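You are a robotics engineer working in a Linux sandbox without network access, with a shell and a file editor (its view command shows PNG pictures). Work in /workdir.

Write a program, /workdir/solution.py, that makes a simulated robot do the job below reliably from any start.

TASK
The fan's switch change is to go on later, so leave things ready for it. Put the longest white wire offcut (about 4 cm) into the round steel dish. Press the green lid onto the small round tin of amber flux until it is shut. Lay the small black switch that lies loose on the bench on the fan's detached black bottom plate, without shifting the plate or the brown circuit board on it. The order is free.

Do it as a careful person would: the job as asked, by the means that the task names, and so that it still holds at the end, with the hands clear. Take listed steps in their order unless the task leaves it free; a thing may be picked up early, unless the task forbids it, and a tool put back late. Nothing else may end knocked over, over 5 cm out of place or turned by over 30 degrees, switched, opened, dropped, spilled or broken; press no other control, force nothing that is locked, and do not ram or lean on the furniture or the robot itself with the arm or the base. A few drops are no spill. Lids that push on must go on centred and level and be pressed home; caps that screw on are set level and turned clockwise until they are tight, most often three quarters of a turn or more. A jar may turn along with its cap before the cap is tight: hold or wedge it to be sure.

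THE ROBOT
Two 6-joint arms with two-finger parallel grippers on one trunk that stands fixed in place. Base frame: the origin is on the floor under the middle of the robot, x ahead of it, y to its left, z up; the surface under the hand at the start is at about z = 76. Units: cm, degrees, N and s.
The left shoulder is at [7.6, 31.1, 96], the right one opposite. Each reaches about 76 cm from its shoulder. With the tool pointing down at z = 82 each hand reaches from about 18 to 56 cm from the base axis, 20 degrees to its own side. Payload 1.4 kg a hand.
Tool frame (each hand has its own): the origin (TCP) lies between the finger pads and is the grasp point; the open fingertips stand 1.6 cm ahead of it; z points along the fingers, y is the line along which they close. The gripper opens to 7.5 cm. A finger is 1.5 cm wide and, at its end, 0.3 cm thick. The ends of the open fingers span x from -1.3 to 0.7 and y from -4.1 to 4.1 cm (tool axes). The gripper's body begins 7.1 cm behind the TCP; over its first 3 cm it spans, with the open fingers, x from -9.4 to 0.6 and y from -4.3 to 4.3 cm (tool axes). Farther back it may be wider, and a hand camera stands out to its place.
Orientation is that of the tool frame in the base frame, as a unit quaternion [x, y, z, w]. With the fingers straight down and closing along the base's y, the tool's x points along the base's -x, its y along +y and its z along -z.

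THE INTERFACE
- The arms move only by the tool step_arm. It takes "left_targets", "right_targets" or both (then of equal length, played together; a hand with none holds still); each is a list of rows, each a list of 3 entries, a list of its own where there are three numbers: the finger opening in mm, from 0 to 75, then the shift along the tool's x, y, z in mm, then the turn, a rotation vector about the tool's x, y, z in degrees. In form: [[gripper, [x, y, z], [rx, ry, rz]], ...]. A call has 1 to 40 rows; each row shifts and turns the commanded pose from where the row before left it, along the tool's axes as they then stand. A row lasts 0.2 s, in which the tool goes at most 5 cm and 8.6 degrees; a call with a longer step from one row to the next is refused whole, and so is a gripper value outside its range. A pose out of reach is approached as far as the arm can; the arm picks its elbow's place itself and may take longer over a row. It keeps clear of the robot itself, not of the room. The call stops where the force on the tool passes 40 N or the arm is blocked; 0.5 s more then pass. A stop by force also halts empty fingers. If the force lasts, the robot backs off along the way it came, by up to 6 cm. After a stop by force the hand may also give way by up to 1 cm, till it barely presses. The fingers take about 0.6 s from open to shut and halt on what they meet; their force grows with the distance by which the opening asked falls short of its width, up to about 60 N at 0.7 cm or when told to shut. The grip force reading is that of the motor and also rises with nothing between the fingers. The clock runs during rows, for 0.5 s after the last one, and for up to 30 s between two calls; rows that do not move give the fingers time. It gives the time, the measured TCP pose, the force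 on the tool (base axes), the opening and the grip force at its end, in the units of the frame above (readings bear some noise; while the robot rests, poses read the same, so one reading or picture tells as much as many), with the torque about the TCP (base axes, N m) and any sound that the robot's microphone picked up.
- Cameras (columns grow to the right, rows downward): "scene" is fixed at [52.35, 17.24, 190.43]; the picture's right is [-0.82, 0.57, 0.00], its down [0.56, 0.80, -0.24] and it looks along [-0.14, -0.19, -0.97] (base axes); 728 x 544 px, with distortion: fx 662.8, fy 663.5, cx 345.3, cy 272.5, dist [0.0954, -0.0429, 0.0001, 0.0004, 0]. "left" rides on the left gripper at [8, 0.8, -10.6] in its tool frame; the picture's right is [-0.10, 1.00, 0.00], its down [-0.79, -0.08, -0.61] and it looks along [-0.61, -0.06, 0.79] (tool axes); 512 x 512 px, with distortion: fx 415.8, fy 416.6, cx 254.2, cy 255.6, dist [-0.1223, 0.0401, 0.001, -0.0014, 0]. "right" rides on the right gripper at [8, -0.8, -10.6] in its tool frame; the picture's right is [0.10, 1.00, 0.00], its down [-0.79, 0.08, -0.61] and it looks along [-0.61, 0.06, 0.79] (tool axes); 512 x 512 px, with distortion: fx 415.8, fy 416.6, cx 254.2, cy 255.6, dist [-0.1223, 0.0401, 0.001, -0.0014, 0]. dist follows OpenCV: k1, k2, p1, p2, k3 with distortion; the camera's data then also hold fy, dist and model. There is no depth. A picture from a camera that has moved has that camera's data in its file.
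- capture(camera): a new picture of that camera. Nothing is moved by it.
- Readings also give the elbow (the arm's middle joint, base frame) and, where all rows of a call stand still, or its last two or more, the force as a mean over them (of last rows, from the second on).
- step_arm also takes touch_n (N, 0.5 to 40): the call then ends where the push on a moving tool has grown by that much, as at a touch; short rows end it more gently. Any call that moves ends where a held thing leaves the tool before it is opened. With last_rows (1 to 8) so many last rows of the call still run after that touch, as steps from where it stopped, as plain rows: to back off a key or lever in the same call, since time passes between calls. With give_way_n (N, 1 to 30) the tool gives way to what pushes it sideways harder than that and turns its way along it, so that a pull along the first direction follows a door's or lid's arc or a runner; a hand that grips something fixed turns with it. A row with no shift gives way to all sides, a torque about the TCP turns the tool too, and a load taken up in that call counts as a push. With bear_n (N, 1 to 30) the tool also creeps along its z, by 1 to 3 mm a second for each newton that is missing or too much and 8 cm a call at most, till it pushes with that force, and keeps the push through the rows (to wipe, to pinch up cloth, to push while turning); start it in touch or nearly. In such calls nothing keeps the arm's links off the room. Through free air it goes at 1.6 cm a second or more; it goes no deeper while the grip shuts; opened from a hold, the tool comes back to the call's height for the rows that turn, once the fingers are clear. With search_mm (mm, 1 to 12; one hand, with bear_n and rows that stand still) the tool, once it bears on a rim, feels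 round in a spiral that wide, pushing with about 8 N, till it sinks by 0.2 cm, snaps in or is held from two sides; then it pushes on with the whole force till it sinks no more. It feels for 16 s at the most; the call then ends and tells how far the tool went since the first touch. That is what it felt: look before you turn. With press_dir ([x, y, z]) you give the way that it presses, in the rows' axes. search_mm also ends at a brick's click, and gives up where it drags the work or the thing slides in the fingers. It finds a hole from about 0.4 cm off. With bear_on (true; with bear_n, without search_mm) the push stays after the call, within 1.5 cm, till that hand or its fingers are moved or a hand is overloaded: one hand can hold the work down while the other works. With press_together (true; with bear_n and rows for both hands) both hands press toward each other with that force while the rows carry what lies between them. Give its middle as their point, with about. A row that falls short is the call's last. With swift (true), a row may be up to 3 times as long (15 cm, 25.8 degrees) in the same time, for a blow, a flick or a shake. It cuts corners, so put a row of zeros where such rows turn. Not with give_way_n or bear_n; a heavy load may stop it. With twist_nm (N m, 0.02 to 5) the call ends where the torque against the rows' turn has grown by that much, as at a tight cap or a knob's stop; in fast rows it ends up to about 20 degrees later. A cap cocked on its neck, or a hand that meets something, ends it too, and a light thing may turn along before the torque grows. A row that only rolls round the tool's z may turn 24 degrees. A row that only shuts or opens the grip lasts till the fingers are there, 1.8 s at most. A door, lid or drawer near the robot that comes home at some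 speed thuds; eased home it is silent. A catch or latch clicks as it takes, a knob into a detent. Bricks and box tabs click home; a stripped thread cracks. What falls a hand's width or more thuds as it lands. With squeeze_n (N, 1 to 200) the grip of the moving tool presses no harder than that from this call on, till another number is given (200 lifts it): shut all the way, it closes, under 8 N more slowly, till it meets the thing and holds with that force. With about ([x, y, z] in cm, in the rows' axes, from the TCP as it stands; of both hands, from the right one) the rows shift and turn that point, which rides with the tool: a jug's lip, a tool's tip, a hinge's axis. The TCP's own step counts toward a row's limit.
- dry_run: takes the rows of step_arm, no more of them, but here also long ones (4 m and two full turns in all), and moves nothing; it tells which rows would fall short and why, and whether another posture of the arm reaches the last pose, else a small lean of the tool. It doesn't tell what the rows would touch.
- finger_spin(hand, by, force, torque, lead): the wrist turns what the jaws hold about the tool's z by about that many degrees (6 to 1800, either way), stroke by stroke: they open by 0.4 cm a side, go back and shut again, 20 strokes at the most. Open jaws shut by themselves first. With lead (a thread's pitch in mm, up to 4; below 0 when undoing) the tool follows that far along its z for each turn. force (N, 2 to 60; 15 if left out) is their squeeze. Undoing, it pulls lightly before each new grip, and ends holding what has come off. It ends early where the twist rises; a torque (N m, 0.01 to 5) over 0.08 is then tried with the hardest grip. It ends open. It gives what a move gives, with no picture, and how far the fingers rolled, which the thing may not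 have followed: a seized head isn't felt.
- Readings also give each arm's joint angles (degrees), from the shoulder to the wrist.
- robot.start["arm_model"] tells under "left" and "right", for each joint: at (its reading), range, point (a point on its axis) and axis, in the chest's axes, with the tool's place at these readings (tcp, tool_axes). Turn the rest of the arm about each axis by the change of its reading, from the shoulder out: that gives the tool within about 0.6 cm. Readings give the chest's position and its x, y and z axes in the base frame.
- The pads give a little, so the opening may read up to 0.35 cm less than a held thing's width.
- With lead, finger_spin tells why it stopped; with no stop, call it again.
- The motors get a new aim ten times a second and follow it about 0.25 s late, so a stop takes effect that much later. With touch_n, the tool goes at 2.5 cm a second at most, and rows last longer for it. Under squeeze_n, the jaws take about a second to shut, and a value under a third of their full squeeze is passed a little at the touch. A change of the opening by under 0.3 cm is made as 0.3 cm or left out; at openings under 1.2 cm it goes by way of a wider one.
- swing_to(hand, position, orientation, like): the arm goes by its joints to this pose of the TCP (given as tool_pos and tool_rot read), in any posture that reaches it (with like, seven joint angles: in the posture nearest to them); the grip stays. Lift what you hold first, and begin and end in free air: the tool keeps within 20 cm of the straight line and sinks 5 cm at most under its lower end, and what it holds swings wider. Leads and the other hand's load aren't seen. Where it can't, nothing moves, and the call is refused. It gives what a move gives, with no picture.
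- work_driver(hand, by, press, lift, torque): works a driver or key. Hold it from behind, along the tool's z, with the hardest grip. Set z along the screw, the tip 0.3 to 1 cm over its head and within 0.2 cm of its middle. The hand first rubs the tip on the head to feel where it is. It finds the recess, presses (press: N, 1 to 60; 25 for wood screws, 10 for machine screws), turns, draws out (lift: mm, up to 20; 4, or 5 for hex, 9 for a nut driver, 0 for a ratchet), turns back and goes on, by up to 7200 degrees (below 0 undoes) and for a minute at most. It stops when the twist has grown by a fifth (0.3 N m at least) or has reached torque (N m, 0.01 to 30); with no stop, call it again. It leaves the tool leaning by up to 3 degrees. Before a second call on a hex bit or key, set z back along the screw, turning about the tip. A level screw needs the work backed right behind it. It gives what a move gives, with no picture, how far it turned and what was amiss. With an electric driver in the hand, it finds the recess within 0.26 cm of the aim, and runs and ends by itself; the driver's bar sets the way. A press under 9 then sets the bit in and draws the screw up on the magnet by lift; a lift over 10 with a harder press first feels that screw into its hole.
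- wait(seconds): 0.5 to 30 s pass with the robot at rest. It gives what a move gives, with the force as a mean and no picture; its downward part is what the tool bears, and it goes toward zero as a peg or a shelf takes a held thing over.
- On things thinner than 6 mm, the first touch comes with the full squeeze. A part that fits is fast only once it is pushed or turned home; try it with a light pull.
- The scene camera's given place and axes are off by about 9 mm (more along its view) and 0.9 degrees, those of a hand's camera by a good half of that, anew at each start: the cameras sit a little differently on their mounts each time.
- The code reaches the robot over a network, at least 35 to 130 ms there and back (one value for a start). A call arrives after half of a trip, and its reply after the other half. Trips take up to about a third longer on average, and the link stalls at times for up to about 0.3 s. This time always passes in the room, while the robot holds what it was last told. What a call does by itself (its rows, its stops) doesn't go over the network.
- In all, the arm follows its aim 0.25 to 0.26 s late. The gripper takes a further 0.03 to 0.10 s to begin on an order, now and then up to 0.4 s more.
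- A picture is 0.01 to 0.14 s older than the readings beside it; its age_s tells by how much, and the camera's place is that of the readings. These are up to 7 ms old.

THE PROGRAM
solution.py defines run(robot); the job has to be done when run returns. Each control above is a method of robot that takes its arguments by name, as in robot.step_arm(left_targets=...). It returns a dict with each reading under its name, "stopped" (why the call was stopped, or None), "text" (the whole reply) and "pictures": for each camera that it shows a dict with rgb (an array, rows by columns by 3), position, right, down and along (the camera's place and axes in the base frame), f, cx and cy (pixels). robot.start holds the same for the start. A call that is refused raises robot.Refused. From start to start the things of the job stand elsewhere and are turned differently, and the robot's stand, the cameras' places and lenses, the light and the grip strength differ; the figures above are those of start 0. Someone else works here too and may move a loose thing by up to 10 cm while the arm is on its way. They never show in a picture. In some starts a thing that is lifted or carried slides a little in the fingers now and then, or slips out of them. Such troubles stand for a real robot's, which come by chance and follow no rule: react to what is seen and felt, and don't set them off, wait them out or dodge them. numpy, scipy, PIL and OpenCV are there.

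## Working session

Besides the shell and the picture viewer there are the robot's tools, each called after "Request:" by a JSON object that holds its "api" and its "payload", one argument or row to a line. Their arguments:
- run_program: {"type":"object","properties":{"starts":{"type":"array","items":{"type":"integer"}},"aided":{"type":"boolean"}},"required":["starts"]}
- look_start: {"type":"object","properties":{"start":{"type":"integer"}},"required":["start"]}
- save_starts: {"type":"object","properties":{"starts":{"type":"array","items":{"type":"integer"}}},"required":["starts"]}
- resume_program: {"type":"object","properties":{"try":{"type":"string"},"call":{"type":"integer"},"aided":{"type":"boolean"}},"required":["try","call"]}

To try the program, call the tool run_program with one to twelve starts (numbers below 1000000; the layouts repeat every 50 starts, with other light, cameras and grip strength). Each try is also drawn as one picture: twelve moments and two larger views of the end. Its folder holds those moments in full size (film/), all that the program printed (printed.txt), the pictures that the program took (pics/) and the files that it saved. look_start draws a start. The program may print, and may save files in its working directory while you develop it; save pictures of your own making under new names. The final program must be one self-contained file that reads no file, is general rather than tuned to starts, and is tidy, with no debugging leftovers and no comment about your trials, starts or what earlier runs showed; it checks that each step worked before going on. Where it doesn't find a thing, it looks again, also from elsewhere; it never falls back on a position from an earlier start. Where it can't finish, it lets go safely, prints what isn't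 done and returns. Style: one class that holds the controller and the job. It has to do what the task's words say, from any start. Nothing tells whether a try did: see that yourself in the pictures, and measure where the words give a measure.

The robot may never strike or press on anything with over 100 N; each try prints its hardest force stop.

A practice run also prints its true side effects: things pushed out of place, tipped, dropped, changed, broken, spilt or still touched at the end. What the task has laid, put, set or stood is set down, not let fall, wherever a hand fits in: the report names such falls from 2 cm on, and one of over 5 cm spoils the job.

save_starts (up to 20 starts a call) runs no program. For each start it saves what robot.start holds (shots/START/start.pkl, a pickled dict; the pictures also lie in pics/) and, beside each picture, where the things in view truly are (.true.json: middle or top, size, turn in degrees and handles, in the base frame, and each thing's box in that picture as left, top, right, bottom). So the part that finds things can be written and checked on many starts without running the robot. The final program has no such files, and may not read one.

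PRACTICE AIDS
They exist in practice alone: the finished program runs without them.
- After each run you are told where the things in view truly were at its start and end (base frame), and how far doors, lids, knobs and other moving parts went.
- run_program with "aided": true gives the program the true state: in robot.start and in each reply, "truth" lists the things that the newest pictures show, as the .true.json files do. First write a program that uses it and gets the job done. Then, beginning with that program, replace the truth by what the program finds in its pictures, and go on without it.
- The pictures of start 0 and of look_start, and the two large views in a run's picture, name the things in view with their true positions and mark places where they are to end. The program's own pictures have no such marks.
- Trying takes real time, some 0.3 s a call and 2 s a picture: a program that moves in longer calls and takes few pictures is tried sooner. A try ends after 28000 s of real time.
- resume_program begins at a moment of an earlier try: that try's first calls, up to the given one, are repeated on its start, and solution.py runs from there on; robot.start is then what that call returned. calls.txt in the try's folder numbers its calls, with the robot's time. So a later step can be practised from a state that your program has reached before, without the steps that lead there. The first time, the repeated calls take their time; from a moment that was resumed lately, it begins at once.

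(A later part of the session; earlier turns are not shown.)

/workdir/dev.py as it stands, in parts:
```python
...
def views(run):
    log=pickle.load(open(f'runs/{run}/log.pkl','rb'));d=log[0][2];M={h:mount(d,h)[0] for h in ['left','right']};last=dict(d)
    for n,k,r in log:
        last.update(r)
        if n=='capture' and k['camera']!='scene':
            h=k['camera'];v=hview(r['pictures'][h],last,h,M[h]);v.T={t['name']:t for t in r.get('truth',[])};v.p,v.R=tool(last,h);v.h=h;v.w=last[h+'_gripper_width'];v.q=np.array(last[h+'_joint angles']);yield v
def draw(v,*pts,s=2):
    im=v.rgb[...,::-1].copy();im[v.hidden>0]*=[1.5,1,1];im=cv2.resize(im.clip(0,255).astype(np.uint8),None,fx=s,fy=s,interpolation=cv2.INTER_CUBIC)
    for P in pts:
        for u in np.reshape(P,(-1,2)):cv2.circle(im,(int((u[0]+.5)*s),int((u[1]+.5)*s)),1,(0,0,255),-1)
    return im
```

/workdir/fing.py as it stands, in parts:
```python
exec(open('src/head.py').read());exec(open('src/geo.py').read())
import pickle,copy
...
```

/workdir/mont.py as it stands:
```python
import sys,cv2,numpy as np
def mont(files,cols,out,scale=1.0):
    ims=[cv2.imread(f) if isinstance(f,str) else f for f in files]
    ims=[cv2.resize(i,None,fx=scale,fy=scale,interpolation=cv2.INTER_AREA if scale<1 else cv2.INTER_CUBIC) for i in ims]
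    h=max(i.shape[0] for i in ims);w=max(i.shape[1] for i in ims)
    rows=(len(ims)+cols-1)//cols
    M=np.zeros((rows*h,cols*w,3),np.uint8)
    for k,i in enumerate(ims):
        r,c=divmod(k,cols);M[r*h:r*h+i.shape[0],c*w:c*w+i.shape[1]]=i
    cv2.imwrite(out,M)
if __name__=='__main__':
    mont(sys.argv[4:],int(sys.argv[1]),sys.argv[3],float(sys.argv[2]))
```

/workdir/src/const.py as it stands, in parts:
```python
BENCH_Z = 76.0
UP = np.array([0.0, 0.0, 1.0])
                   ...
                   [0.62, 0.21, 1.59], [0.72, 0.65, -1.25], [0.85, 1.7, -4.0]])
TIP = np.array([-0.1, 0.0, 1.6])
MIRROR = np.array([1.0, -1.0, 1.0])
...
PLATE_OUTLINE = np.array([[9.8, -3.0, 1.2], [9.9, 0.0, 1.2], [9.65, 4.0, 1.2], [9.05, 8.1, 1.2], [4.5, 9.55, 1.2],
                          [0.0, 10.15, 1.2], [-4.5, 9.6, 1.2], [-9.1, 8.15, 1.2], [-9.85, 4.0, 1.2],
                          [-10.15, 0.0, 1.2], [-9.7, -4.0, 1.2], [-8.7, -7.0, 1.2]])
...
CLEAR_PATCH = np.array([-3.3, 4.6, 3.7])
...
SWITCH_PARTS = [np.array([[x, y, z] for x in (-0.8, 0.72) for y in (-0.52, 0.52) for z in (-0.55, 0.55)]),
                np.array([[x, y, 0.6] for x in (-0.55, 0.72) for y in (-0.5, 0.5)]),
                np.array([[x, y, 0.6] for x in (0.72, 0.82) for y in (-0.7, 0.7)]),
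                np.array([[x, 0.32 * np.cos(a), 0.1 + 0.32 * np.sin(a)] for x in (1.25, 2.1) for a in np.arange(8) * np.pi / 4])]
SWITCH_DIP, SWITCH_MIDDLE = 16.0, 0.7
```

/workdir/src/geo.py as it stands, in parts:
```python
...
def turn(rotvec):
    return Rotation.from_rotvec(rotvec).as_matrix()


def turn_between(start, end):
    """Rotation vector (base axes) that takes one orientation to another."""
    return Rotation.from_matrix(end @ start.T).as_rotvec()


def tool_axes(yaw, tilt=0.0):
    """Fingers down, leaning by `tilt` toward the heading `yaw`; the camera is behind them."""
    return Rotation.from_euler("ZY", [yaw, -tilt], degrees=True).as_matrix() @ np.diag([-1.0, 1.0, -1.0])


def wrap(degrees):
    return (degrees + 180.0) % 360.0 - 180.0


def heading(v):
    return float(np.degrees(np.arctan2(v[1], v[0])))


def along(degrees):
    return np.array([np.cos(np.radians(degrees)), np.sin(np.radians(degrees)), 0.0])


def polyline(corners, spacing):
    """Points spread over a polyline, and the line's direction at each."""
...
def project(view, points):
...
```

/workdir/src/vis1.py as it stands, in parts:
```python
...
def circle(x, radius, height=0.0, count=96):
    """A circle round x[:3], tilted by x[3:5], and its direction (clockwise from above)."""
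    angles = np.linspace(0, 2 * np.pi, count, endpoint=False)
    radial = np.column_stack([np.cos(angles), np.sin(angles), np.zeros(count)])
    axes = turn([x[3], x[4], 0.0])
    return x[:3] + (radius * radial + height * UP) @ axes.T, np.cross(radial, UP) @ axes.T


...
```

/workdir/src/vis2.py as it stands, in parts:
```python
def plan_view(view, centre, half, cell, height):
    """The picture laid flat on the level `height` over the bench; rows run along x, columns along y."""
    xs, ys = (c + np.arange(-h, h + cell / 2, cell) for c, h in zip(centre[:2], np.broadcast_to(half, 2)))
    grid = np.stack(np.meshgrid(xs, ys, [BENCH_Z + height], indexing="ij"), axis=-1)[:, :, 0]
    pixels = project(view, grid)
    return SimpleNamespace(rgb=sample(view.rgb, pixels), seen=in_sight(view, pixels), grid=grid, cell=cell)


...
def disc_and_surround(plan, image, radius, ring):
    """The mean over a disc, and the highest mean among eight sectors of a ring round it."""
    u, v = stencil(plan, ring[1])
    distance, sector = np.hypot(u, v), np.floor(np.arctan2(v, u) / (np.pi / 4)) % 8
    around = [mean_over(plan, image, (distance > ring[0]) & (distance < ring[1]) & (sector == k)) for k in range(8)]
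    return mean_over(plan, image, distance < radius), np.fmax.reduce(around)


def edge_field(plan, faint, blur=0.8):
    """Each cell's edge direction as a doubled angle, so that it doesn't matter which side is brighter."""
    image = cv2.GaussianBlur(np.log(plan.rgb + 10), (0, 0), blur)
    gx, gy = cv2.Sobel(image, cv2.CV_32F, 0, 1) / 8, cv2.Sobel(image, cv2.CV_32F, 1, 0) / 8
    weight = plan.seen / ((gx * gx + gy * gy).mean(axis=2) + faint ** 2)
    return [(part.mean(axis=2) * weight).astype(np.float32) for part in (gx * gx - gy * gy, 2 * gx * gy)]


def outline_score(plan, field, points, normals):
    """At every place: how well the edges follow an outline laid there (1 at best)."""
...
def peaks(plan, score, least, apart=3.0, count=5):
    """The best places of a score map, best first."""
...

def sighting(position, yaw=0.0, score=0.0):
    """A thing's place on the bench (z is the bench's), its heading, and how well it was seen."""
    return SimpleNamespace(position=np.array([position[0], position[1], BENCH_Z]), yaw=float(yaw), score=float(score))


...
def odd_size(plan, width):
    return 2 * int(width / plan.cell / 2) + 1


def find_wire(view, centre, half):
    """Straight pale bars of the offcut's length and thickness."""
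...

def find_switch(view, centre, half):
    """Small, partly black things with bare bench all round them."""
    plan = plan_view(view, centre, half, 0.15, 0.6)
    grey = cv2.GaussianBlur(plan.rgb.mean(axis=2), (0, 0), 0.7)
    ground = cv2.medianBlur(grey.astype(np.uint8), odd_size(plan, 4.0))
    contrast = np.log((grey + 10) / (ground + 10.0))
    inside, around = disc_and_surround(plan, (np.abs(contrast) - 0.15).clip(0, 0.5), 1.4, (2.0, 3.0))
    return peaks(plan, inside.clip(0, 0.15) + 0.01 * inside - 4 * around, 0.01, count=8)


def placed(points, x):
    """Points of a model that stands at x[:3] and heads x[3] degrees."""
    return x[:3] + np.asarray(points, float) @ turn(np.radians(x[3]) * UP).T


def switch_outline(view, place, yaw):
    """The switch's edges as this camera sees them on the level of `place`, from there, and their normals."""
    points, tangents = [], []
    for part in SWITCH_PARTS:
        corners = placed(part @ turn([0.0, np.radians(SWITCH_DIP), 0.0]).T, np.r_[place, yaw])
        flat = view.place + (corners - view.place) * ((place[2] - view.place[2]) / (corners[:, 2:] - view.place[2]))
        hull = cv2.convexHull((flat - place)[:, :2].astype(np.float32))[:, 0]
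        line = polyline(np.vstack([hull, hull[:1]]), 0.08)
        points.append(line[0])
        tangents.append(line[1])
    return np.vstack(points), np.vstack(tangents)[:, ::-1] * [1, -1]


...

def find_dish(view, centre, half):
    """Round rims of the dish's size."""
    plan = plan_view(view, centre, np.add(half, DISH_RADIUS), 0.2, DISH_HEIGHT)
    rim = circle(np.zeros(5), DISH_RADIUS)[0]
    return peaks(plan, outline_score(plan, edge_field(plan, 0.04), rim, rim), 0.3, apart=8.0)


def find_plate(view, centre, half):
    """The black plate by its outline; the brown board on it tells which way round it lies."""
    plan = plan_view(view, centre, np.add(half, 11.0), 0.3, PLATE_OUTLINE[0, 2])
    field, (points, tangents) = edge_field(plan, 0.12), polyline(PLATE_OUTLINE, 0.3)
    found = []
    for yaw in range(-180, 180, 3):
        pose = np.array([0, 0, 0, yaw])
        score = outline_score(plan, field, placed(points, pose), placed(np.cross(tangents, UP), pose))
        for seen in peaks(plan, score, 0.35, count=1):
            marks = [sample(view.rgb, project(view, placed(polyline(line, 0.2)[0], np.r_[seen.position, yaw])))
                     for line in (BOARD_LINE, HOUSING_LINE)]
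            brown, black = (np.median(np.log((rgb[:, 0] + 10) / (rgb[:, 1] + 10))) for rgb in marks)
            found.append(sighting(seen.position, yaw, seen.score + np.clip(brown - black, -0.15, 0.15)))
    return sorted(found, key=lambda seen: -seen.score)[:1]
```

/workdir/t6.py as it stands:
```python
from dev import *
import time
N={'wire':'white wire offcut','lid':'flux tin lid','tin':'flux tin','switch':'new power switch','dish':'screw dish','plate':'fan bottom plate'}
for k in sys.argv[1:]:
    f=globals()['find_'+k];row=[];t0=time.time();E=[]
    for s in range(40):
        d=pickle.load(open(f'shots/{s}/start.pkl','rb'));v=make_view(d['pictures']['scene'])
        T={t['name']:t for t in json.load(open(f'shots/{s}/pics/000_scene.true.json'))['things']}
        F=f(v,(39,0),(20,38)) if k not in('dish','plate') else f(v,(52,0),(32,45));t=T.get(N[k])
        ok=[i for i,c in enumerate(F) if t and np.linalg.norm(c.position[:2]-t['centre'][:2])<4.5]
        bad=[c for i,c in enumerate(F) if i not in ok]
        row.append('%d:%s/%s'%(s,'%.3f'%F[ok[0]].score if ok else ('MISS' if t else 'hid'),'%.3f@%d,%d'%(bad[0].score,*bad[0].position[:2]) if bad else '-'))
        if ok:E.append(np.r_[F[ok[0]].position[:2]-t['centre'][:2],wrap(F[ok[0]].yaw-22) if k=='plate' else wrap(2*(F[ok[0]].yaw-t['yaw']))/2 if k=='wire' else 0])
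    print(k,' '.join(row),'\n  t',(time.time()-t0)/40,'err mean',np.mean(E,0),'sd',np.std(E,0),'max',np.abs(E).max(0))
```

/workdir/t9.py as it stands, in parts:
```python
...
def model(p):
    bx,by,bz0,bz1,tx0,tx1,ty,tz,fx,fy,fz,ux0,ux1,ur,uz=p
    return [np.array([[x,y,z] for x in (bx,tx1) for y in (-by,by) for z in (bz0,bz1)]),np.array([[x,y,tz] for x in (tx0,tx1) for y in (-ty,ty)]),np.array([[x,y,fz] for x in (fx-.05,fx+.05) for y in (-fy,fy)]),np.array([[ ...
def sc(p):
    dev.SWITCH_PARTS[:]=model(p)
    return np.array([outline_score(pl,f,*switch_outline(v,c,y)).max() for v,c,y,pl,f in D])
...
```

```bash
cd /workdir
python3 - <<'E'
s=open('src/const.py').read()
a=s.index('SWITCH_PARTS');b=s.index('SWITCH_DIP,')
s=s[:a]+'''SWITCH_PARTS = [np.array([[x, y, z] for x in (-0.68, 0.7) for y in (-0.49, 0.49) for z in (-0.35, 0.44)]),
                np.array([[x, y, 0.42] for x in (-0.48, 0.7) for y in (-0.5, 0.5)]),
                np.array([[x, y, 0.6] for x in (0.73, 0.83) for y in (-0.7, 0.7)]),
                np.array([[x, 0.38 * np.cos(a), 0.38 * np.sin(a)] for x in (1.4, 2.1) for a in np.arange(8) * np.pi / 4])]
'''+s[b:]
s=s.replace("TIP = np.array([-0.1, 0.0, 1.6])","TIP = np.array([0.0, 0.0, 1.6])")
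s+='''
# The hand's bulk (tool axes): the corners of a finger at several levels, and of the camera's underside.
FINGER_BULK = np.array([[x, y, z] for z, back, thick in ((1.6, -0.7, 0.3), (0.2, -1.9, 0.5), (-1.3, -3.1, 0.7),
                                                         (-2.7, -4.3, 1.2), (-4.0, -5.6, 1.7), (-7.1, -9.4, 3.0))
                        for x in (back, back / 2, 0.8) for y in (0.0, thick)])
CAMERA_BULK = np.array([[x, y, -8.0] for x in (5.5, 11.0) for y in (-3.0, 0.0, 3.0)])
ROBOT_FRONT = 15.5
'''
open('src/const.py','w').write(s)

s=open('src/geo.py').read()
a=s.index('def tool_axes');b=s.index('def wrap')
s=s[:a]+'''def tool_axes(yaw, pitch=0.0, lean=0.0):
    """Fingers down with the camera behind them, pitched toward the heading `yaw` and leaning to its left."""
    angles = np.stack(np.broadcast_arrays(yaw, np.negative(pitch), lean), axis=-1)
    return Rotation.from_euler("ZYX", angles, degrees=True).as_matrix() * [-1.0, 1.0, -1.0]


'''+s[b:]
s=s.replace("Rotation.from_matrix(end @ start.T)","Rotation.from_matrix(end @ np.swapaxes(start, -1, -2))")
open('src/geo.py','w').write(s)

s=open('src/vis2.py').read()
a=s.index('def find_switch');b=s.index('def placed')
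s=s[:a]+'''def find_switch(view, centre, half):
    """Small things that stand out from the bare bench all round them."""
    plan = plan_view(view, centre, np.add(half, 3.0), 0.15, 0.6)
    grey = cv2.GaussianBlur(plan.rgb.mean(axis=2), (0, 0), 0.7)
    ground = cv2.medianBlur(np.where(plan.seen, grey, np.median(grey[plan.seen]) if plan.seen.any() else 0).astype(np.uint8), odd_size(plan, 4.0))
    contrast = np.abs(np.log((grey + 10) / (ground + 10.0)))
    inside, around = disc_and_surround(plan, (contrast - 0.15).clip(0, 0.5), 1.4, (2.0, 3.0))
    score = inside.clip(0, 0.12) + 0.1 * inside - 4 * around
    return peaks(plan, np.where((np.abs(plan.grid - centre)[..., :2] <= half).all(axis=-1), score, 0), 0.01, count=8)


'''+s[b:]
a=s.index('def switch_outline');b=s.index('def find_dish')
s=s[:a]+'''def shape_outline(view, parts, place, yaw):
    """The edges of convex parts as this camera sees them on the level of `place`, and their normals."""
    lines = []
    for part in parts:
        corners = placed(part, np.r_[place, yaw])
        flat = view.place + (corners - view.place) * ((place[2] - view.place[2]) / (corners[:, 2:] - view.place[2]))
        hull = cv2.convexHull((flat - place)[:, :2].astype(np.float32))[:, 0]
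        lines.append(polyline(np.vstack([hull, hull[:1]]), 0.08))
    points, tangents = (np.vstack(part) for part in zip(*lines))
    return points, tangents[:, ::-1] * [1, -1]


def match_shape(view, parts, place, height):
    """Place and heading of a small thing whose middle lies `height` over the bench, seen from close by."""
    plan = plan_view(view, place, 3.8, 0.045, height)
    field, middle = edge_field(plan, 0.025, 1.0), np.r_[place[:2], BENCH_Z + height]
    found = [sighting(place)]
    for yaw in range(-180, 180, 5):
        for seen in peaks(plan, outline_score(plan, field, *shape_outline(view, parts, middle, yaw)), 0.0, count=1):
            found.append(sighting(seen.position, yaw, seen.score))
    return max(found, key=lambda seen: seen.score)


def match_switch(view, place, level=0.0):
    dipped = [part @ turn([0.0, np.radians(SWITCH_DIP), 0.0]).T for part in SWITCH_PARTS]
    return match_shape(view, dipped, place, level + SWITCH_MIDDLE)


'''+s[b:]
s=s.replace('''def find_plate(view, centre, half):
    """The black plate by its outline; the brown board on it tells which way round it lies."""
    plan = plan_view(view, centre, np.add(half, 11.0), 0.3, PLATE_OUTLINE[0, 2])
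''','''def find_plate(view, centre, half, yaws=range(-180, 180, 3)):
    """The black plate by its outline; the brown board on it tells which way round it lies."""
    plan = plan_view(view, centre, np.add(half, 11.0), 0.3, PLATE_OUTLINE[0, 2])
''').replace('''    for yaw in range(-180, 180, 3):
        pose''','''    for yaw in yaws:
        pose''').replace("peaks(plan, score, 0.35, count=1)","peaks(plan, score, 0.2, count=1)")
open('src/vis2.py','w').write(s)
E
cat > src/arm.py <<'E'


def arm_pose(model, joints):
    """Fingertip positions, tool axes and Jacobians (chest's axes) for rows of joint angles in degrees."""
    rotation, shift = np.tile(np.eye(3), (len(joints), 1, 1)), np.zeros((len(joints), 3))
    hinges = []
    for axis, point, angle in zip(model["axis"], model["point"], np.radians(joints - model["at"]).T):
        axis, point = rotation @ axis, rotation @ point + shift
        hinge = turn(axis * angle[:, None])
        rotation, shift = hinge @ rotation, point + np.einsum("nij,nj->ni", hinge, shift - point)
        hinges.append((axis, point))
    axes = rotation @ np.transpose(model["tool_axes"])
    tips = rotation @ model["tcp"] + shift + axes @ TIP
    return tips, axes, np.stack([np.hstack([np.cross(axis, tips - point), 20 * axis]) for axis, point in hinges], axis=-1)


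def arm_strain(model, tip, axes):
    """How near its limits the arm is with the fingertips at `tip` (chest's axes), for rows of tool axes.

    0 is at ease; out of reach is infinite.
    """
    joints = np.tile(np.array(model["at"], float), (len(axes), 1))
    joints[:, 0] += model["axis"][0][2] * wrap(heading(tip - model["point"][0]) - heading(np.subtract(model["point"][4], model["point"][0])))
    joints[:, -1] = 0.0
    low, high = np.transpose(model["range"])
    for _ in range(25):
        tips, now, jacobian = arm_pose(model, joints)
        error = np.hstack([tip - tips, 20 * turn_between(now, axes)])[..., None]
        across = np.swapaxes(jacobian, 1, 2)
        step = np.degrees(np.linalg.solve(across @ jacobian + np.eye(7), across @ error)[..., 0])
        joints = np.clip(joints + step / np.maximum(np.abs(step).max(axis=1, keepdims=True) / 25, 1), low, high)
    room = np.minimum(joints - low, high - joints)
    room[:, 3] = (room[:, 3] - 12) / 2
    room = room[:, high > low].min(axis=1)
    return np.where((np.abs(error).max(axis=(1, 2)) < 0.1) & (room > 2), (np.maximum(20 - room, 0) / 10) ** 2, np.inf)


def hand_points(tip, axes, opening):
    """Points that span the hand's bulk, for rows of tool axes."""
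    finger = FINGER_BULK + [0, opening / 2, 0]
    return tip + (np.vstack([finger, finger * MIRROR, CAMERA_BULK]) - TIP) @ np.swapaxes(axes, -1, -2)
E
cat > t10.py <<'E'
from dev import *
exec(open('src/arm.py').read())
import time
d=pickle.load(open('shots/0/start.pkl','rb'))
for h,sh in [('left',np.array([6,30,0])),('right',np.array([6,-30,0]))]:
  m=d['arm_model'][h]
  if h=='right':
    for r in [20,25,30,45,48,50,52,54,57,60,63,66]:
        p=sh+r*along(20)+[0,0,76-96]
        g=np.array([[ro,pi] for ro in (0,45,90,110) for pi in (-15,0,10,20,30,40)])
        t=time.time();c=arm_strain(m,p,tool_axes(20+g[:,0],g[:,1]));print(r,' | '.join(' '.join('%.1f'%x if x<99 else ' - ' for x in row) for row in c.reshape(4,-1)))
out=[]
for s in [2,15,23,38]:
    for i,v in enumerate(views(f'007_start{s}')):
        t=v.T.get('fan bottom plate');tip=v.p+v.R@TIP
        if t and v.h=='right' and v.w<2:
            F=find_plate(v,np.array(t['centre']),5,range(13,32,3));f=F[0] if F else None
            print(s,'plate',tip-t['centre'],f and (placed(CLEAR_PATCH,np.r_[f.position,f.yaw])-placed(CLEAR_PATCH,np.r_[t['centre'][:2],76,22]),f.yaw,round(f.score,2)))
        t=v.T.get('screw dish')
        if t and v.h=='left' and v.w<1:
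            print(s,'dish',[(f.position[:2]-t['centre'][:2],round(f.score,2)) for f in find_dish(v,np.array(t['centre']),5)])
        t=v.T.get('white wire offcut')
        if t and v.h=='left' and 2.5<v.w<3.5:
            print(s,'wire',[(f.position[:2]-t['centre'][:2],round(wrap(2*(f.yaw-t['yaw']))/2),round(f.score,2)) for f in find_wire(v,np.array(t['centre']),8)])
E
python3 t10.py
```

```text
20 0.0 0.8 2.0  -   -   -  | 0.2 1.0 2.0 3.0  -   -  | 1.3 1.8 1.9 1.8 1.5  -  | 2.4 2.3 1.9  -   -   - 
25 0.0 0.1 0.7 1.8  -   -  | 0.0 0.2 0.7 1.4 2.3 3.1 | 0.3 0.6 0.6 0.6 0.4 2.4 | 1.1 0.9 0.9 3.2  -   - 
30 0.0 0.0 0.0 0.6 1.8  -  | 0.0 0.0 0.0 0.3 0.9 1.5 | 0.0 0.0 0.0 0.0 0.1 1.4 | 0.2 0.1 1.0 2.9  -   - 
45  -  0.0 0.0 0.0 0.0 0.0 |  -  0.0 0.0 0.0 0.0 0.0 | 0.0 0.0 0.0 0.0 0.0 0.3 | 0.0 0.4 1.2 2.5  -   - 
48  -  0.9 0.0 0.0 0.0 0.0 |  -  0.1 0.0 0.0 0.0 0.0 | 0.0 0.0 0.0 0.0 0.0 0.2 | 0.0 0.5 1.2 2.4  -   - 
50  -   -  0.0 0.0 0.0 0.0 |  -  2.7 0.0 0.0 0.0 0.0 | 0.1 0.0 0.0 0.0 0.0 0.3 | 0.0 0.5 1.2 2.4  -   - 
52  -   -  0.5 0.0 0.0 0.0 |  -   -  0.5 0.0 0.0 0.0 | 1.7 0.7 0.5 0.7 1.2  -  | 0.1 0.5 1.2  -   -   - 
54  -   -   -  0.0 0.0 0.0 |  -   -   -  0.0 0.0 0.0 |  -   -   -   -   -   -  | 0.1 1.2  -   -   -   - 
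57  -   -   -  0.8 0.0 0.0 |  -   -   -   -  0.0 0.0 |  -   -   -   -   -   -  |  -   -   -   -   -   - 
60  -   -   -   -  0.1 0.0 |  -   -   -   -   -  0.0 |  -   -   -   -   -   -  |  -   -   -   -   -   - 
63  -   -   -   -   -  0.0 |  -   -   -   -   -   -  |  -   -   -   -   -   -  |  -   -   -   -   -   - 
66  -   -   -   -   -  1.2 |  -   -   -   -   -   -  |  -   -   -   -   -   -  |  -   -   -   -   -   - 
2 wire [(array([ 0.38, -0.42]), 0, 0.63)]
2 wire [(array([ 0.25, -0.52]), 0, 0.74)]
2 wire [(array([ 0.12, -0.5 ]), -1, 0.87)]
2 dish [(array([0.8, 0.2]), 0.67)]
2 dish [(array([ 0.6, -0.4]), 0.61)]
2 plate [-13.26  -0.56   9.5 ] (array([0.07, 0.45, 0.  ]), 19.0, 0.8)
2 plate [-7.53  1.89  6.19] (array([-0.1,  0.2,  0. ]), 22.0, 0.8)
2 plate [-5.08  3.03  4.2 ] (array([-0.1,  0.5,  0. ]), 22.0, 0.65)
15 wire [(array([ 0.04, -1.11]), 1, 0.9), (array([ 6.83, -5.9 ]), -28, 0.31), (array([7.31, 4.72]), -34, 0.18)]
15 wire [(array([ 0.12, -1.03]), 1, 0.97)]
15 wire [(array([ 0.02, -0.87]), 1, 0.94)]
15 dish [(array([0.4, 0.2]), 0.68)]
15 dish [(array([0.4, 0.2]), 0.68)]
15 plate [-13.43  -0.55   9.04] (array([-4.13, -2.25,  0.  ]), 19.0, 0.63)
15 plate [-7.72  1.85  6.16] (array([-3.4, -2.2,  0. ]), 22.0, 0.59)
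15 plate [-5.17  2.88  4.19] (array([-3.1, -2.2,  0. ]), 22.0, 0.48)
23 wire [(array([ 0.7 , -1.09]), -4, 0.79)]
23 wire [(array([ 0.47, -0.97]), -3, 0.85)]
23 wire [(array([ 0.35, -0.69]), -4, 1.02), (array([ 2.61, -3.67]), 50, 0.15)]
23 dish [(array([ 0.8, -0.2]), 0.63)]
23 dish [(array([0.8, 0.2]), 0.66)]
23 plate [-13.07  -0.54   9.55] (array([0.2, 0.8, 0. ]), 22.0, 0.8)
23 plate [-7.54  2.09  6.21] (array([0.35, 0.55, 0.  ]), 25.0, 0.64)
23 plate [-4.99  3.17  4.39] (array([0.65, 0.55, 0.  ]), 25.0, 0.55)
38 wire [(array([-0.39,  0.53]), 0, 0.75)]
38 wire [(array([-0.2 ,  0.48]), 0, 0.84), (array([ 1.52, -3.4 ]), -80, 0.15)]
38 wire [(array([-0.12,  0.48]), 0, 0.89), (array([ 0.52, -2.32]), -77, 0.17)]
38 dish [(array([-0.2,  0.2]), 0.48)]
38 dish [(array([-0.8, -0. ]), 0.48)]
38 plate [-13.47  -0.43   9.69] (array([0.2, 1.1, 0. ]), 22.0, 0.73)
38 plate [-7.69  1.93  6.14] (array([0.05, 0.55, 0.  ]), 25.0, 0.78)
38 plate [-5.07  3.08  4.14] (array([0.35, 0.85, 0.  ]), 25.0, 0.56)
```

```bash
cd /workdir && rm -f v/*.png; cat >> src/const.py <<'E'
HOUSING_EDGE = np.array([[1.35, 7.6, 3.7], [-7.4, 7.6, 3.7], [-7.4, -7.0, 3.7]])
VENTS = (6.1, 5.4, 4.72, -4.58, -5.25, -5.95)
VENT = np.array([[-6.4, -0.16, 3.7], [-6.4, 0.16, 3.7], [-7.15, 0.16, 3.7], [-7.15, -0.16, 3.7], [-6.4, -0.16, 3.7]])
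BOSSES = np.array([[-8.5, 4.4, 3.5], [-8.85, 0.0, 3.5], [-8.55, -4.45, 3.5]])
E
cat > t11.py <<'E'
from dev import *
out=[]
for s in [2,38]:
    V=[v for v in views(f'007_start{s}') if v.h=='right' and v.w<2]
    v=V[1];t=v.T['fan bottom plate'];x=np.r_[t['centre'][:2],76,22]+[0,.6,0,0]
    L=[polyline(PLATE_OUTLINE,.4)[0],polyline(HOUSING_EDGE,.4)[0]]+[polyline(VENT+[0,a,0],.2)[0] for a in VENTS]+[circle(np.r_[b,0,0],.55,count=12)[0] for b in BOSSES]
    v.rgb=255*(v.rgb/255)**.55
    out.append(draw(v,project(v,placed(np.vstack(L),x)),s=2)[:620,:850])
mont(out,2,'v/a.png')
E
python3 t11.py
```

```text
(no output)
```

View /workdir/v/a.png

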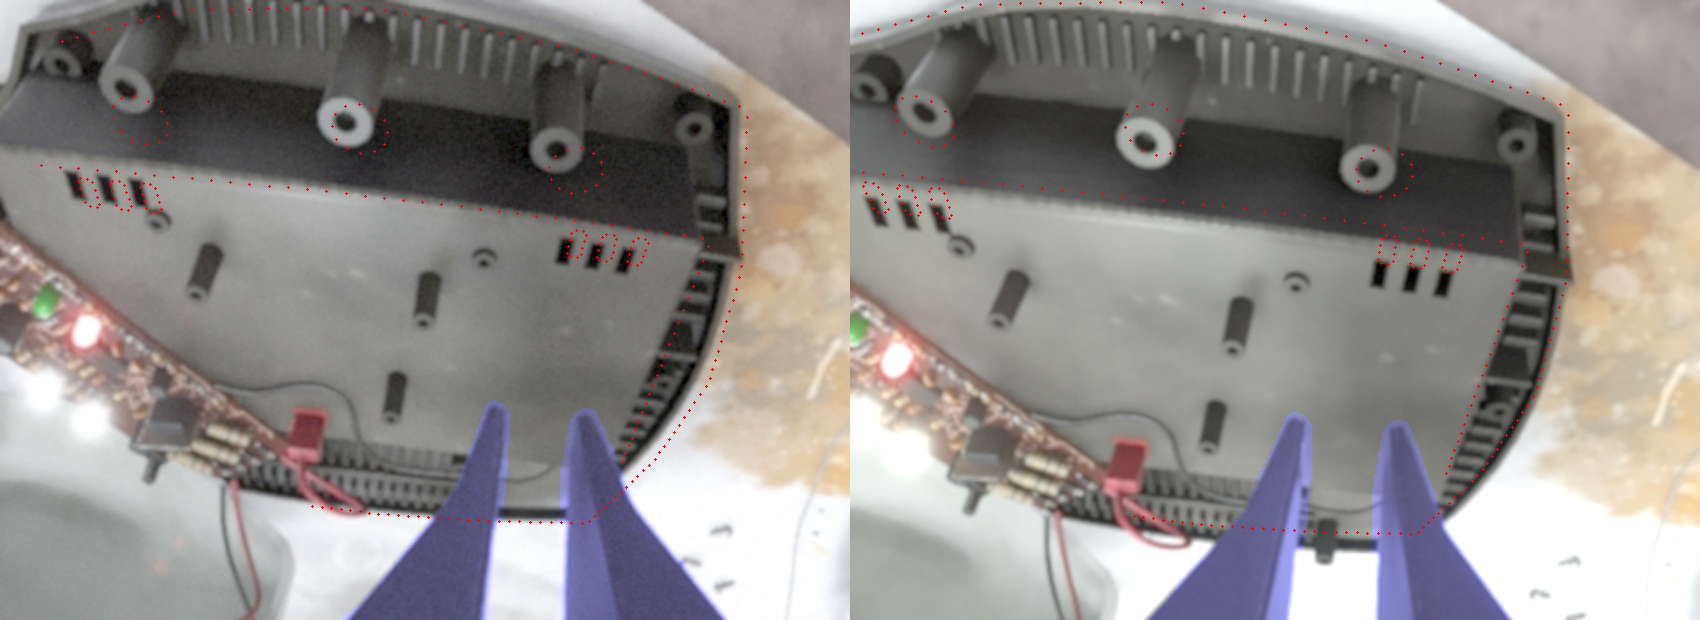

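```bash
cd /workdir && python3 - <<'E'
s=open('src/const.py').read()
s=s[:s.index('BOSSES')].replace("[[x, y, -8.0] for x in (5.5, 11.0)","[[x, y, -8.8] for x in (5.5, 10.3)")
s+='''WIRE_PARTS = [np.array([[x, y, 0.0] for x in (-1.85, 1.85) for y in (-0.22, 0.22)])]
'''
open('src/const.py','w').write(s)
s=open('src/vis2.py').read()
s=s.replace('''def find_plate(view, centre, half, yaws=range(-180, 180, 3)):''','''def find_plate(view, centre, half):''').replace("    for yaw in yaws:\n        pose","    for yaw in range(-180, 180, 3):\n        pose").replace("peaks(plan, score, 0.2, count=1)","peaks(plan, score, 0.35, count=1)")
s=s.replace('''def sighting(position, yaw=0.0, score=0.0):
    """A thing's place on the bench (z is the bench's), its heading, and how well it was seen."""
    return SimpleNamespace(position=np.array([position[0], position[1], BENCH_Z]), yaw=float(yaw), score=float(score))
''','''def sighting(position, yaw=0.0, score=0.0, foot=BENCH_Z, tilt=(0.0, 0.0)):
    """Where a thing stands (z is that of its foot), its heading, how it seems tilted and how well it was seen."""
    return SimpleNamespace(position=np.array([position[0], position[1], foot]), yaw=float(yaw), score=float(score),
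                           tilt=np.array([tilt[0], tilt[1], 0.0]))
''')
s+='''

def match_housing(view, plate):
    """The plate's pose from close by, by its housing's edges and vents; their size tells how far off they are."""
    middle = np.array([-6.0, 0.0, CLEAR_PATCH[2]])
    lines = [polyline(HOUSING_EDGE, 0.15)] + [polyline(VENT + [0, y, 0], 0.08) for y in VENTS]
    points, tangents = (np.vstack(part) for part in zip(*lines))
    found = [sighting(plate.position, plate.yaw)]
    for rise in np.arange(-1.5, 1.6, 0.25):
        plan = plan_view(view, placed(middle, np.r_[plate.position, plate.yaw]), 12.0, 0.1, middle[2] + rise)
        field = edge_field(plan, 0.05, 0.6)
        for yaw in plate.yaw + np.arange(-9, 10, 3):
            pose = np.array([0, 0, 0, yaw])
            score = outline_score(plan, field, placed(points - middle, pose), placed(np.cross(tangents, UP), pose))
            for seen in peaks(plan, score, 0.0, count=1):
                found.append(sighting(seen.position - placed(middle, pose), yaw, seen.score, BENCH_Z + rise))
    return max(found, key=lambda seen: seen.score)
'''
open('src/vis2.py','w').write(s)
E
cat > t12.py <<'E'
from dev import *
import time
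for s in [2,15,23,38]:
    for v in [v for v in views(f'007_start{s}') if v.h=='right' and v.w<2]:
        t=v.T['fan bottom plate'];t0=time.time();f=match_housing(v,sighting(np.add(t['centre'],[1.5,-1.5,0]),23))
        print(s,placed(CLEAR_PATCH,np.r_[f.position,f.yaw])-placed(CLEAR_PATCH,np.r_[t['centre'][:2],76,22]),f.yaw,round(f.score,2),'bg %.2f'%match_housing(v,sighting(np.add(t['centre'],[-6,15,0]),23)).score,'%.1fs'%(time.time()-t0))
E
python3 t12.py
```

```text
2 [0.52 0.27 0.  ] 20.0 0.58 bg 0.24 1.6s
2 [0.32 0.37 0.  ] 20.0 0.69 bg 0.23 1.6s
2 [0.22 0.47 0.  ] 20.0 0.63 bg 0.24 1.9s
15 [ 0.3  -0.68 -1.25] 17.0 0.6 bg 0.23 1.8s
15 [-0.3  -0.78 -0.25] 17.0 0.48 bg 0.24 1.8s
15 [-0.2  -0.78  0.  ] 17.0 0.45 bg 0.24 1.8s
23 [0.35 0.62 0.25] 23.0 0.62 bg 0.26 1.9s
23 [0.25 0.42 0.25] 23.0 0.56 bg 0.25 1.8s
23 [0.35 0.32 0.25] 23.0 0.48 bg 0.24 1.8s
38 [0.72 0.87 0.25] 20.0 0.6 bg 0.32 1.8s
38 [0.52 0.67 0.25] 20.0 0.59 bg 0.29 1.8s
38 [0.12 0.37 0.5 ] 20.0 0.47 bg 0.28 1.8s
```

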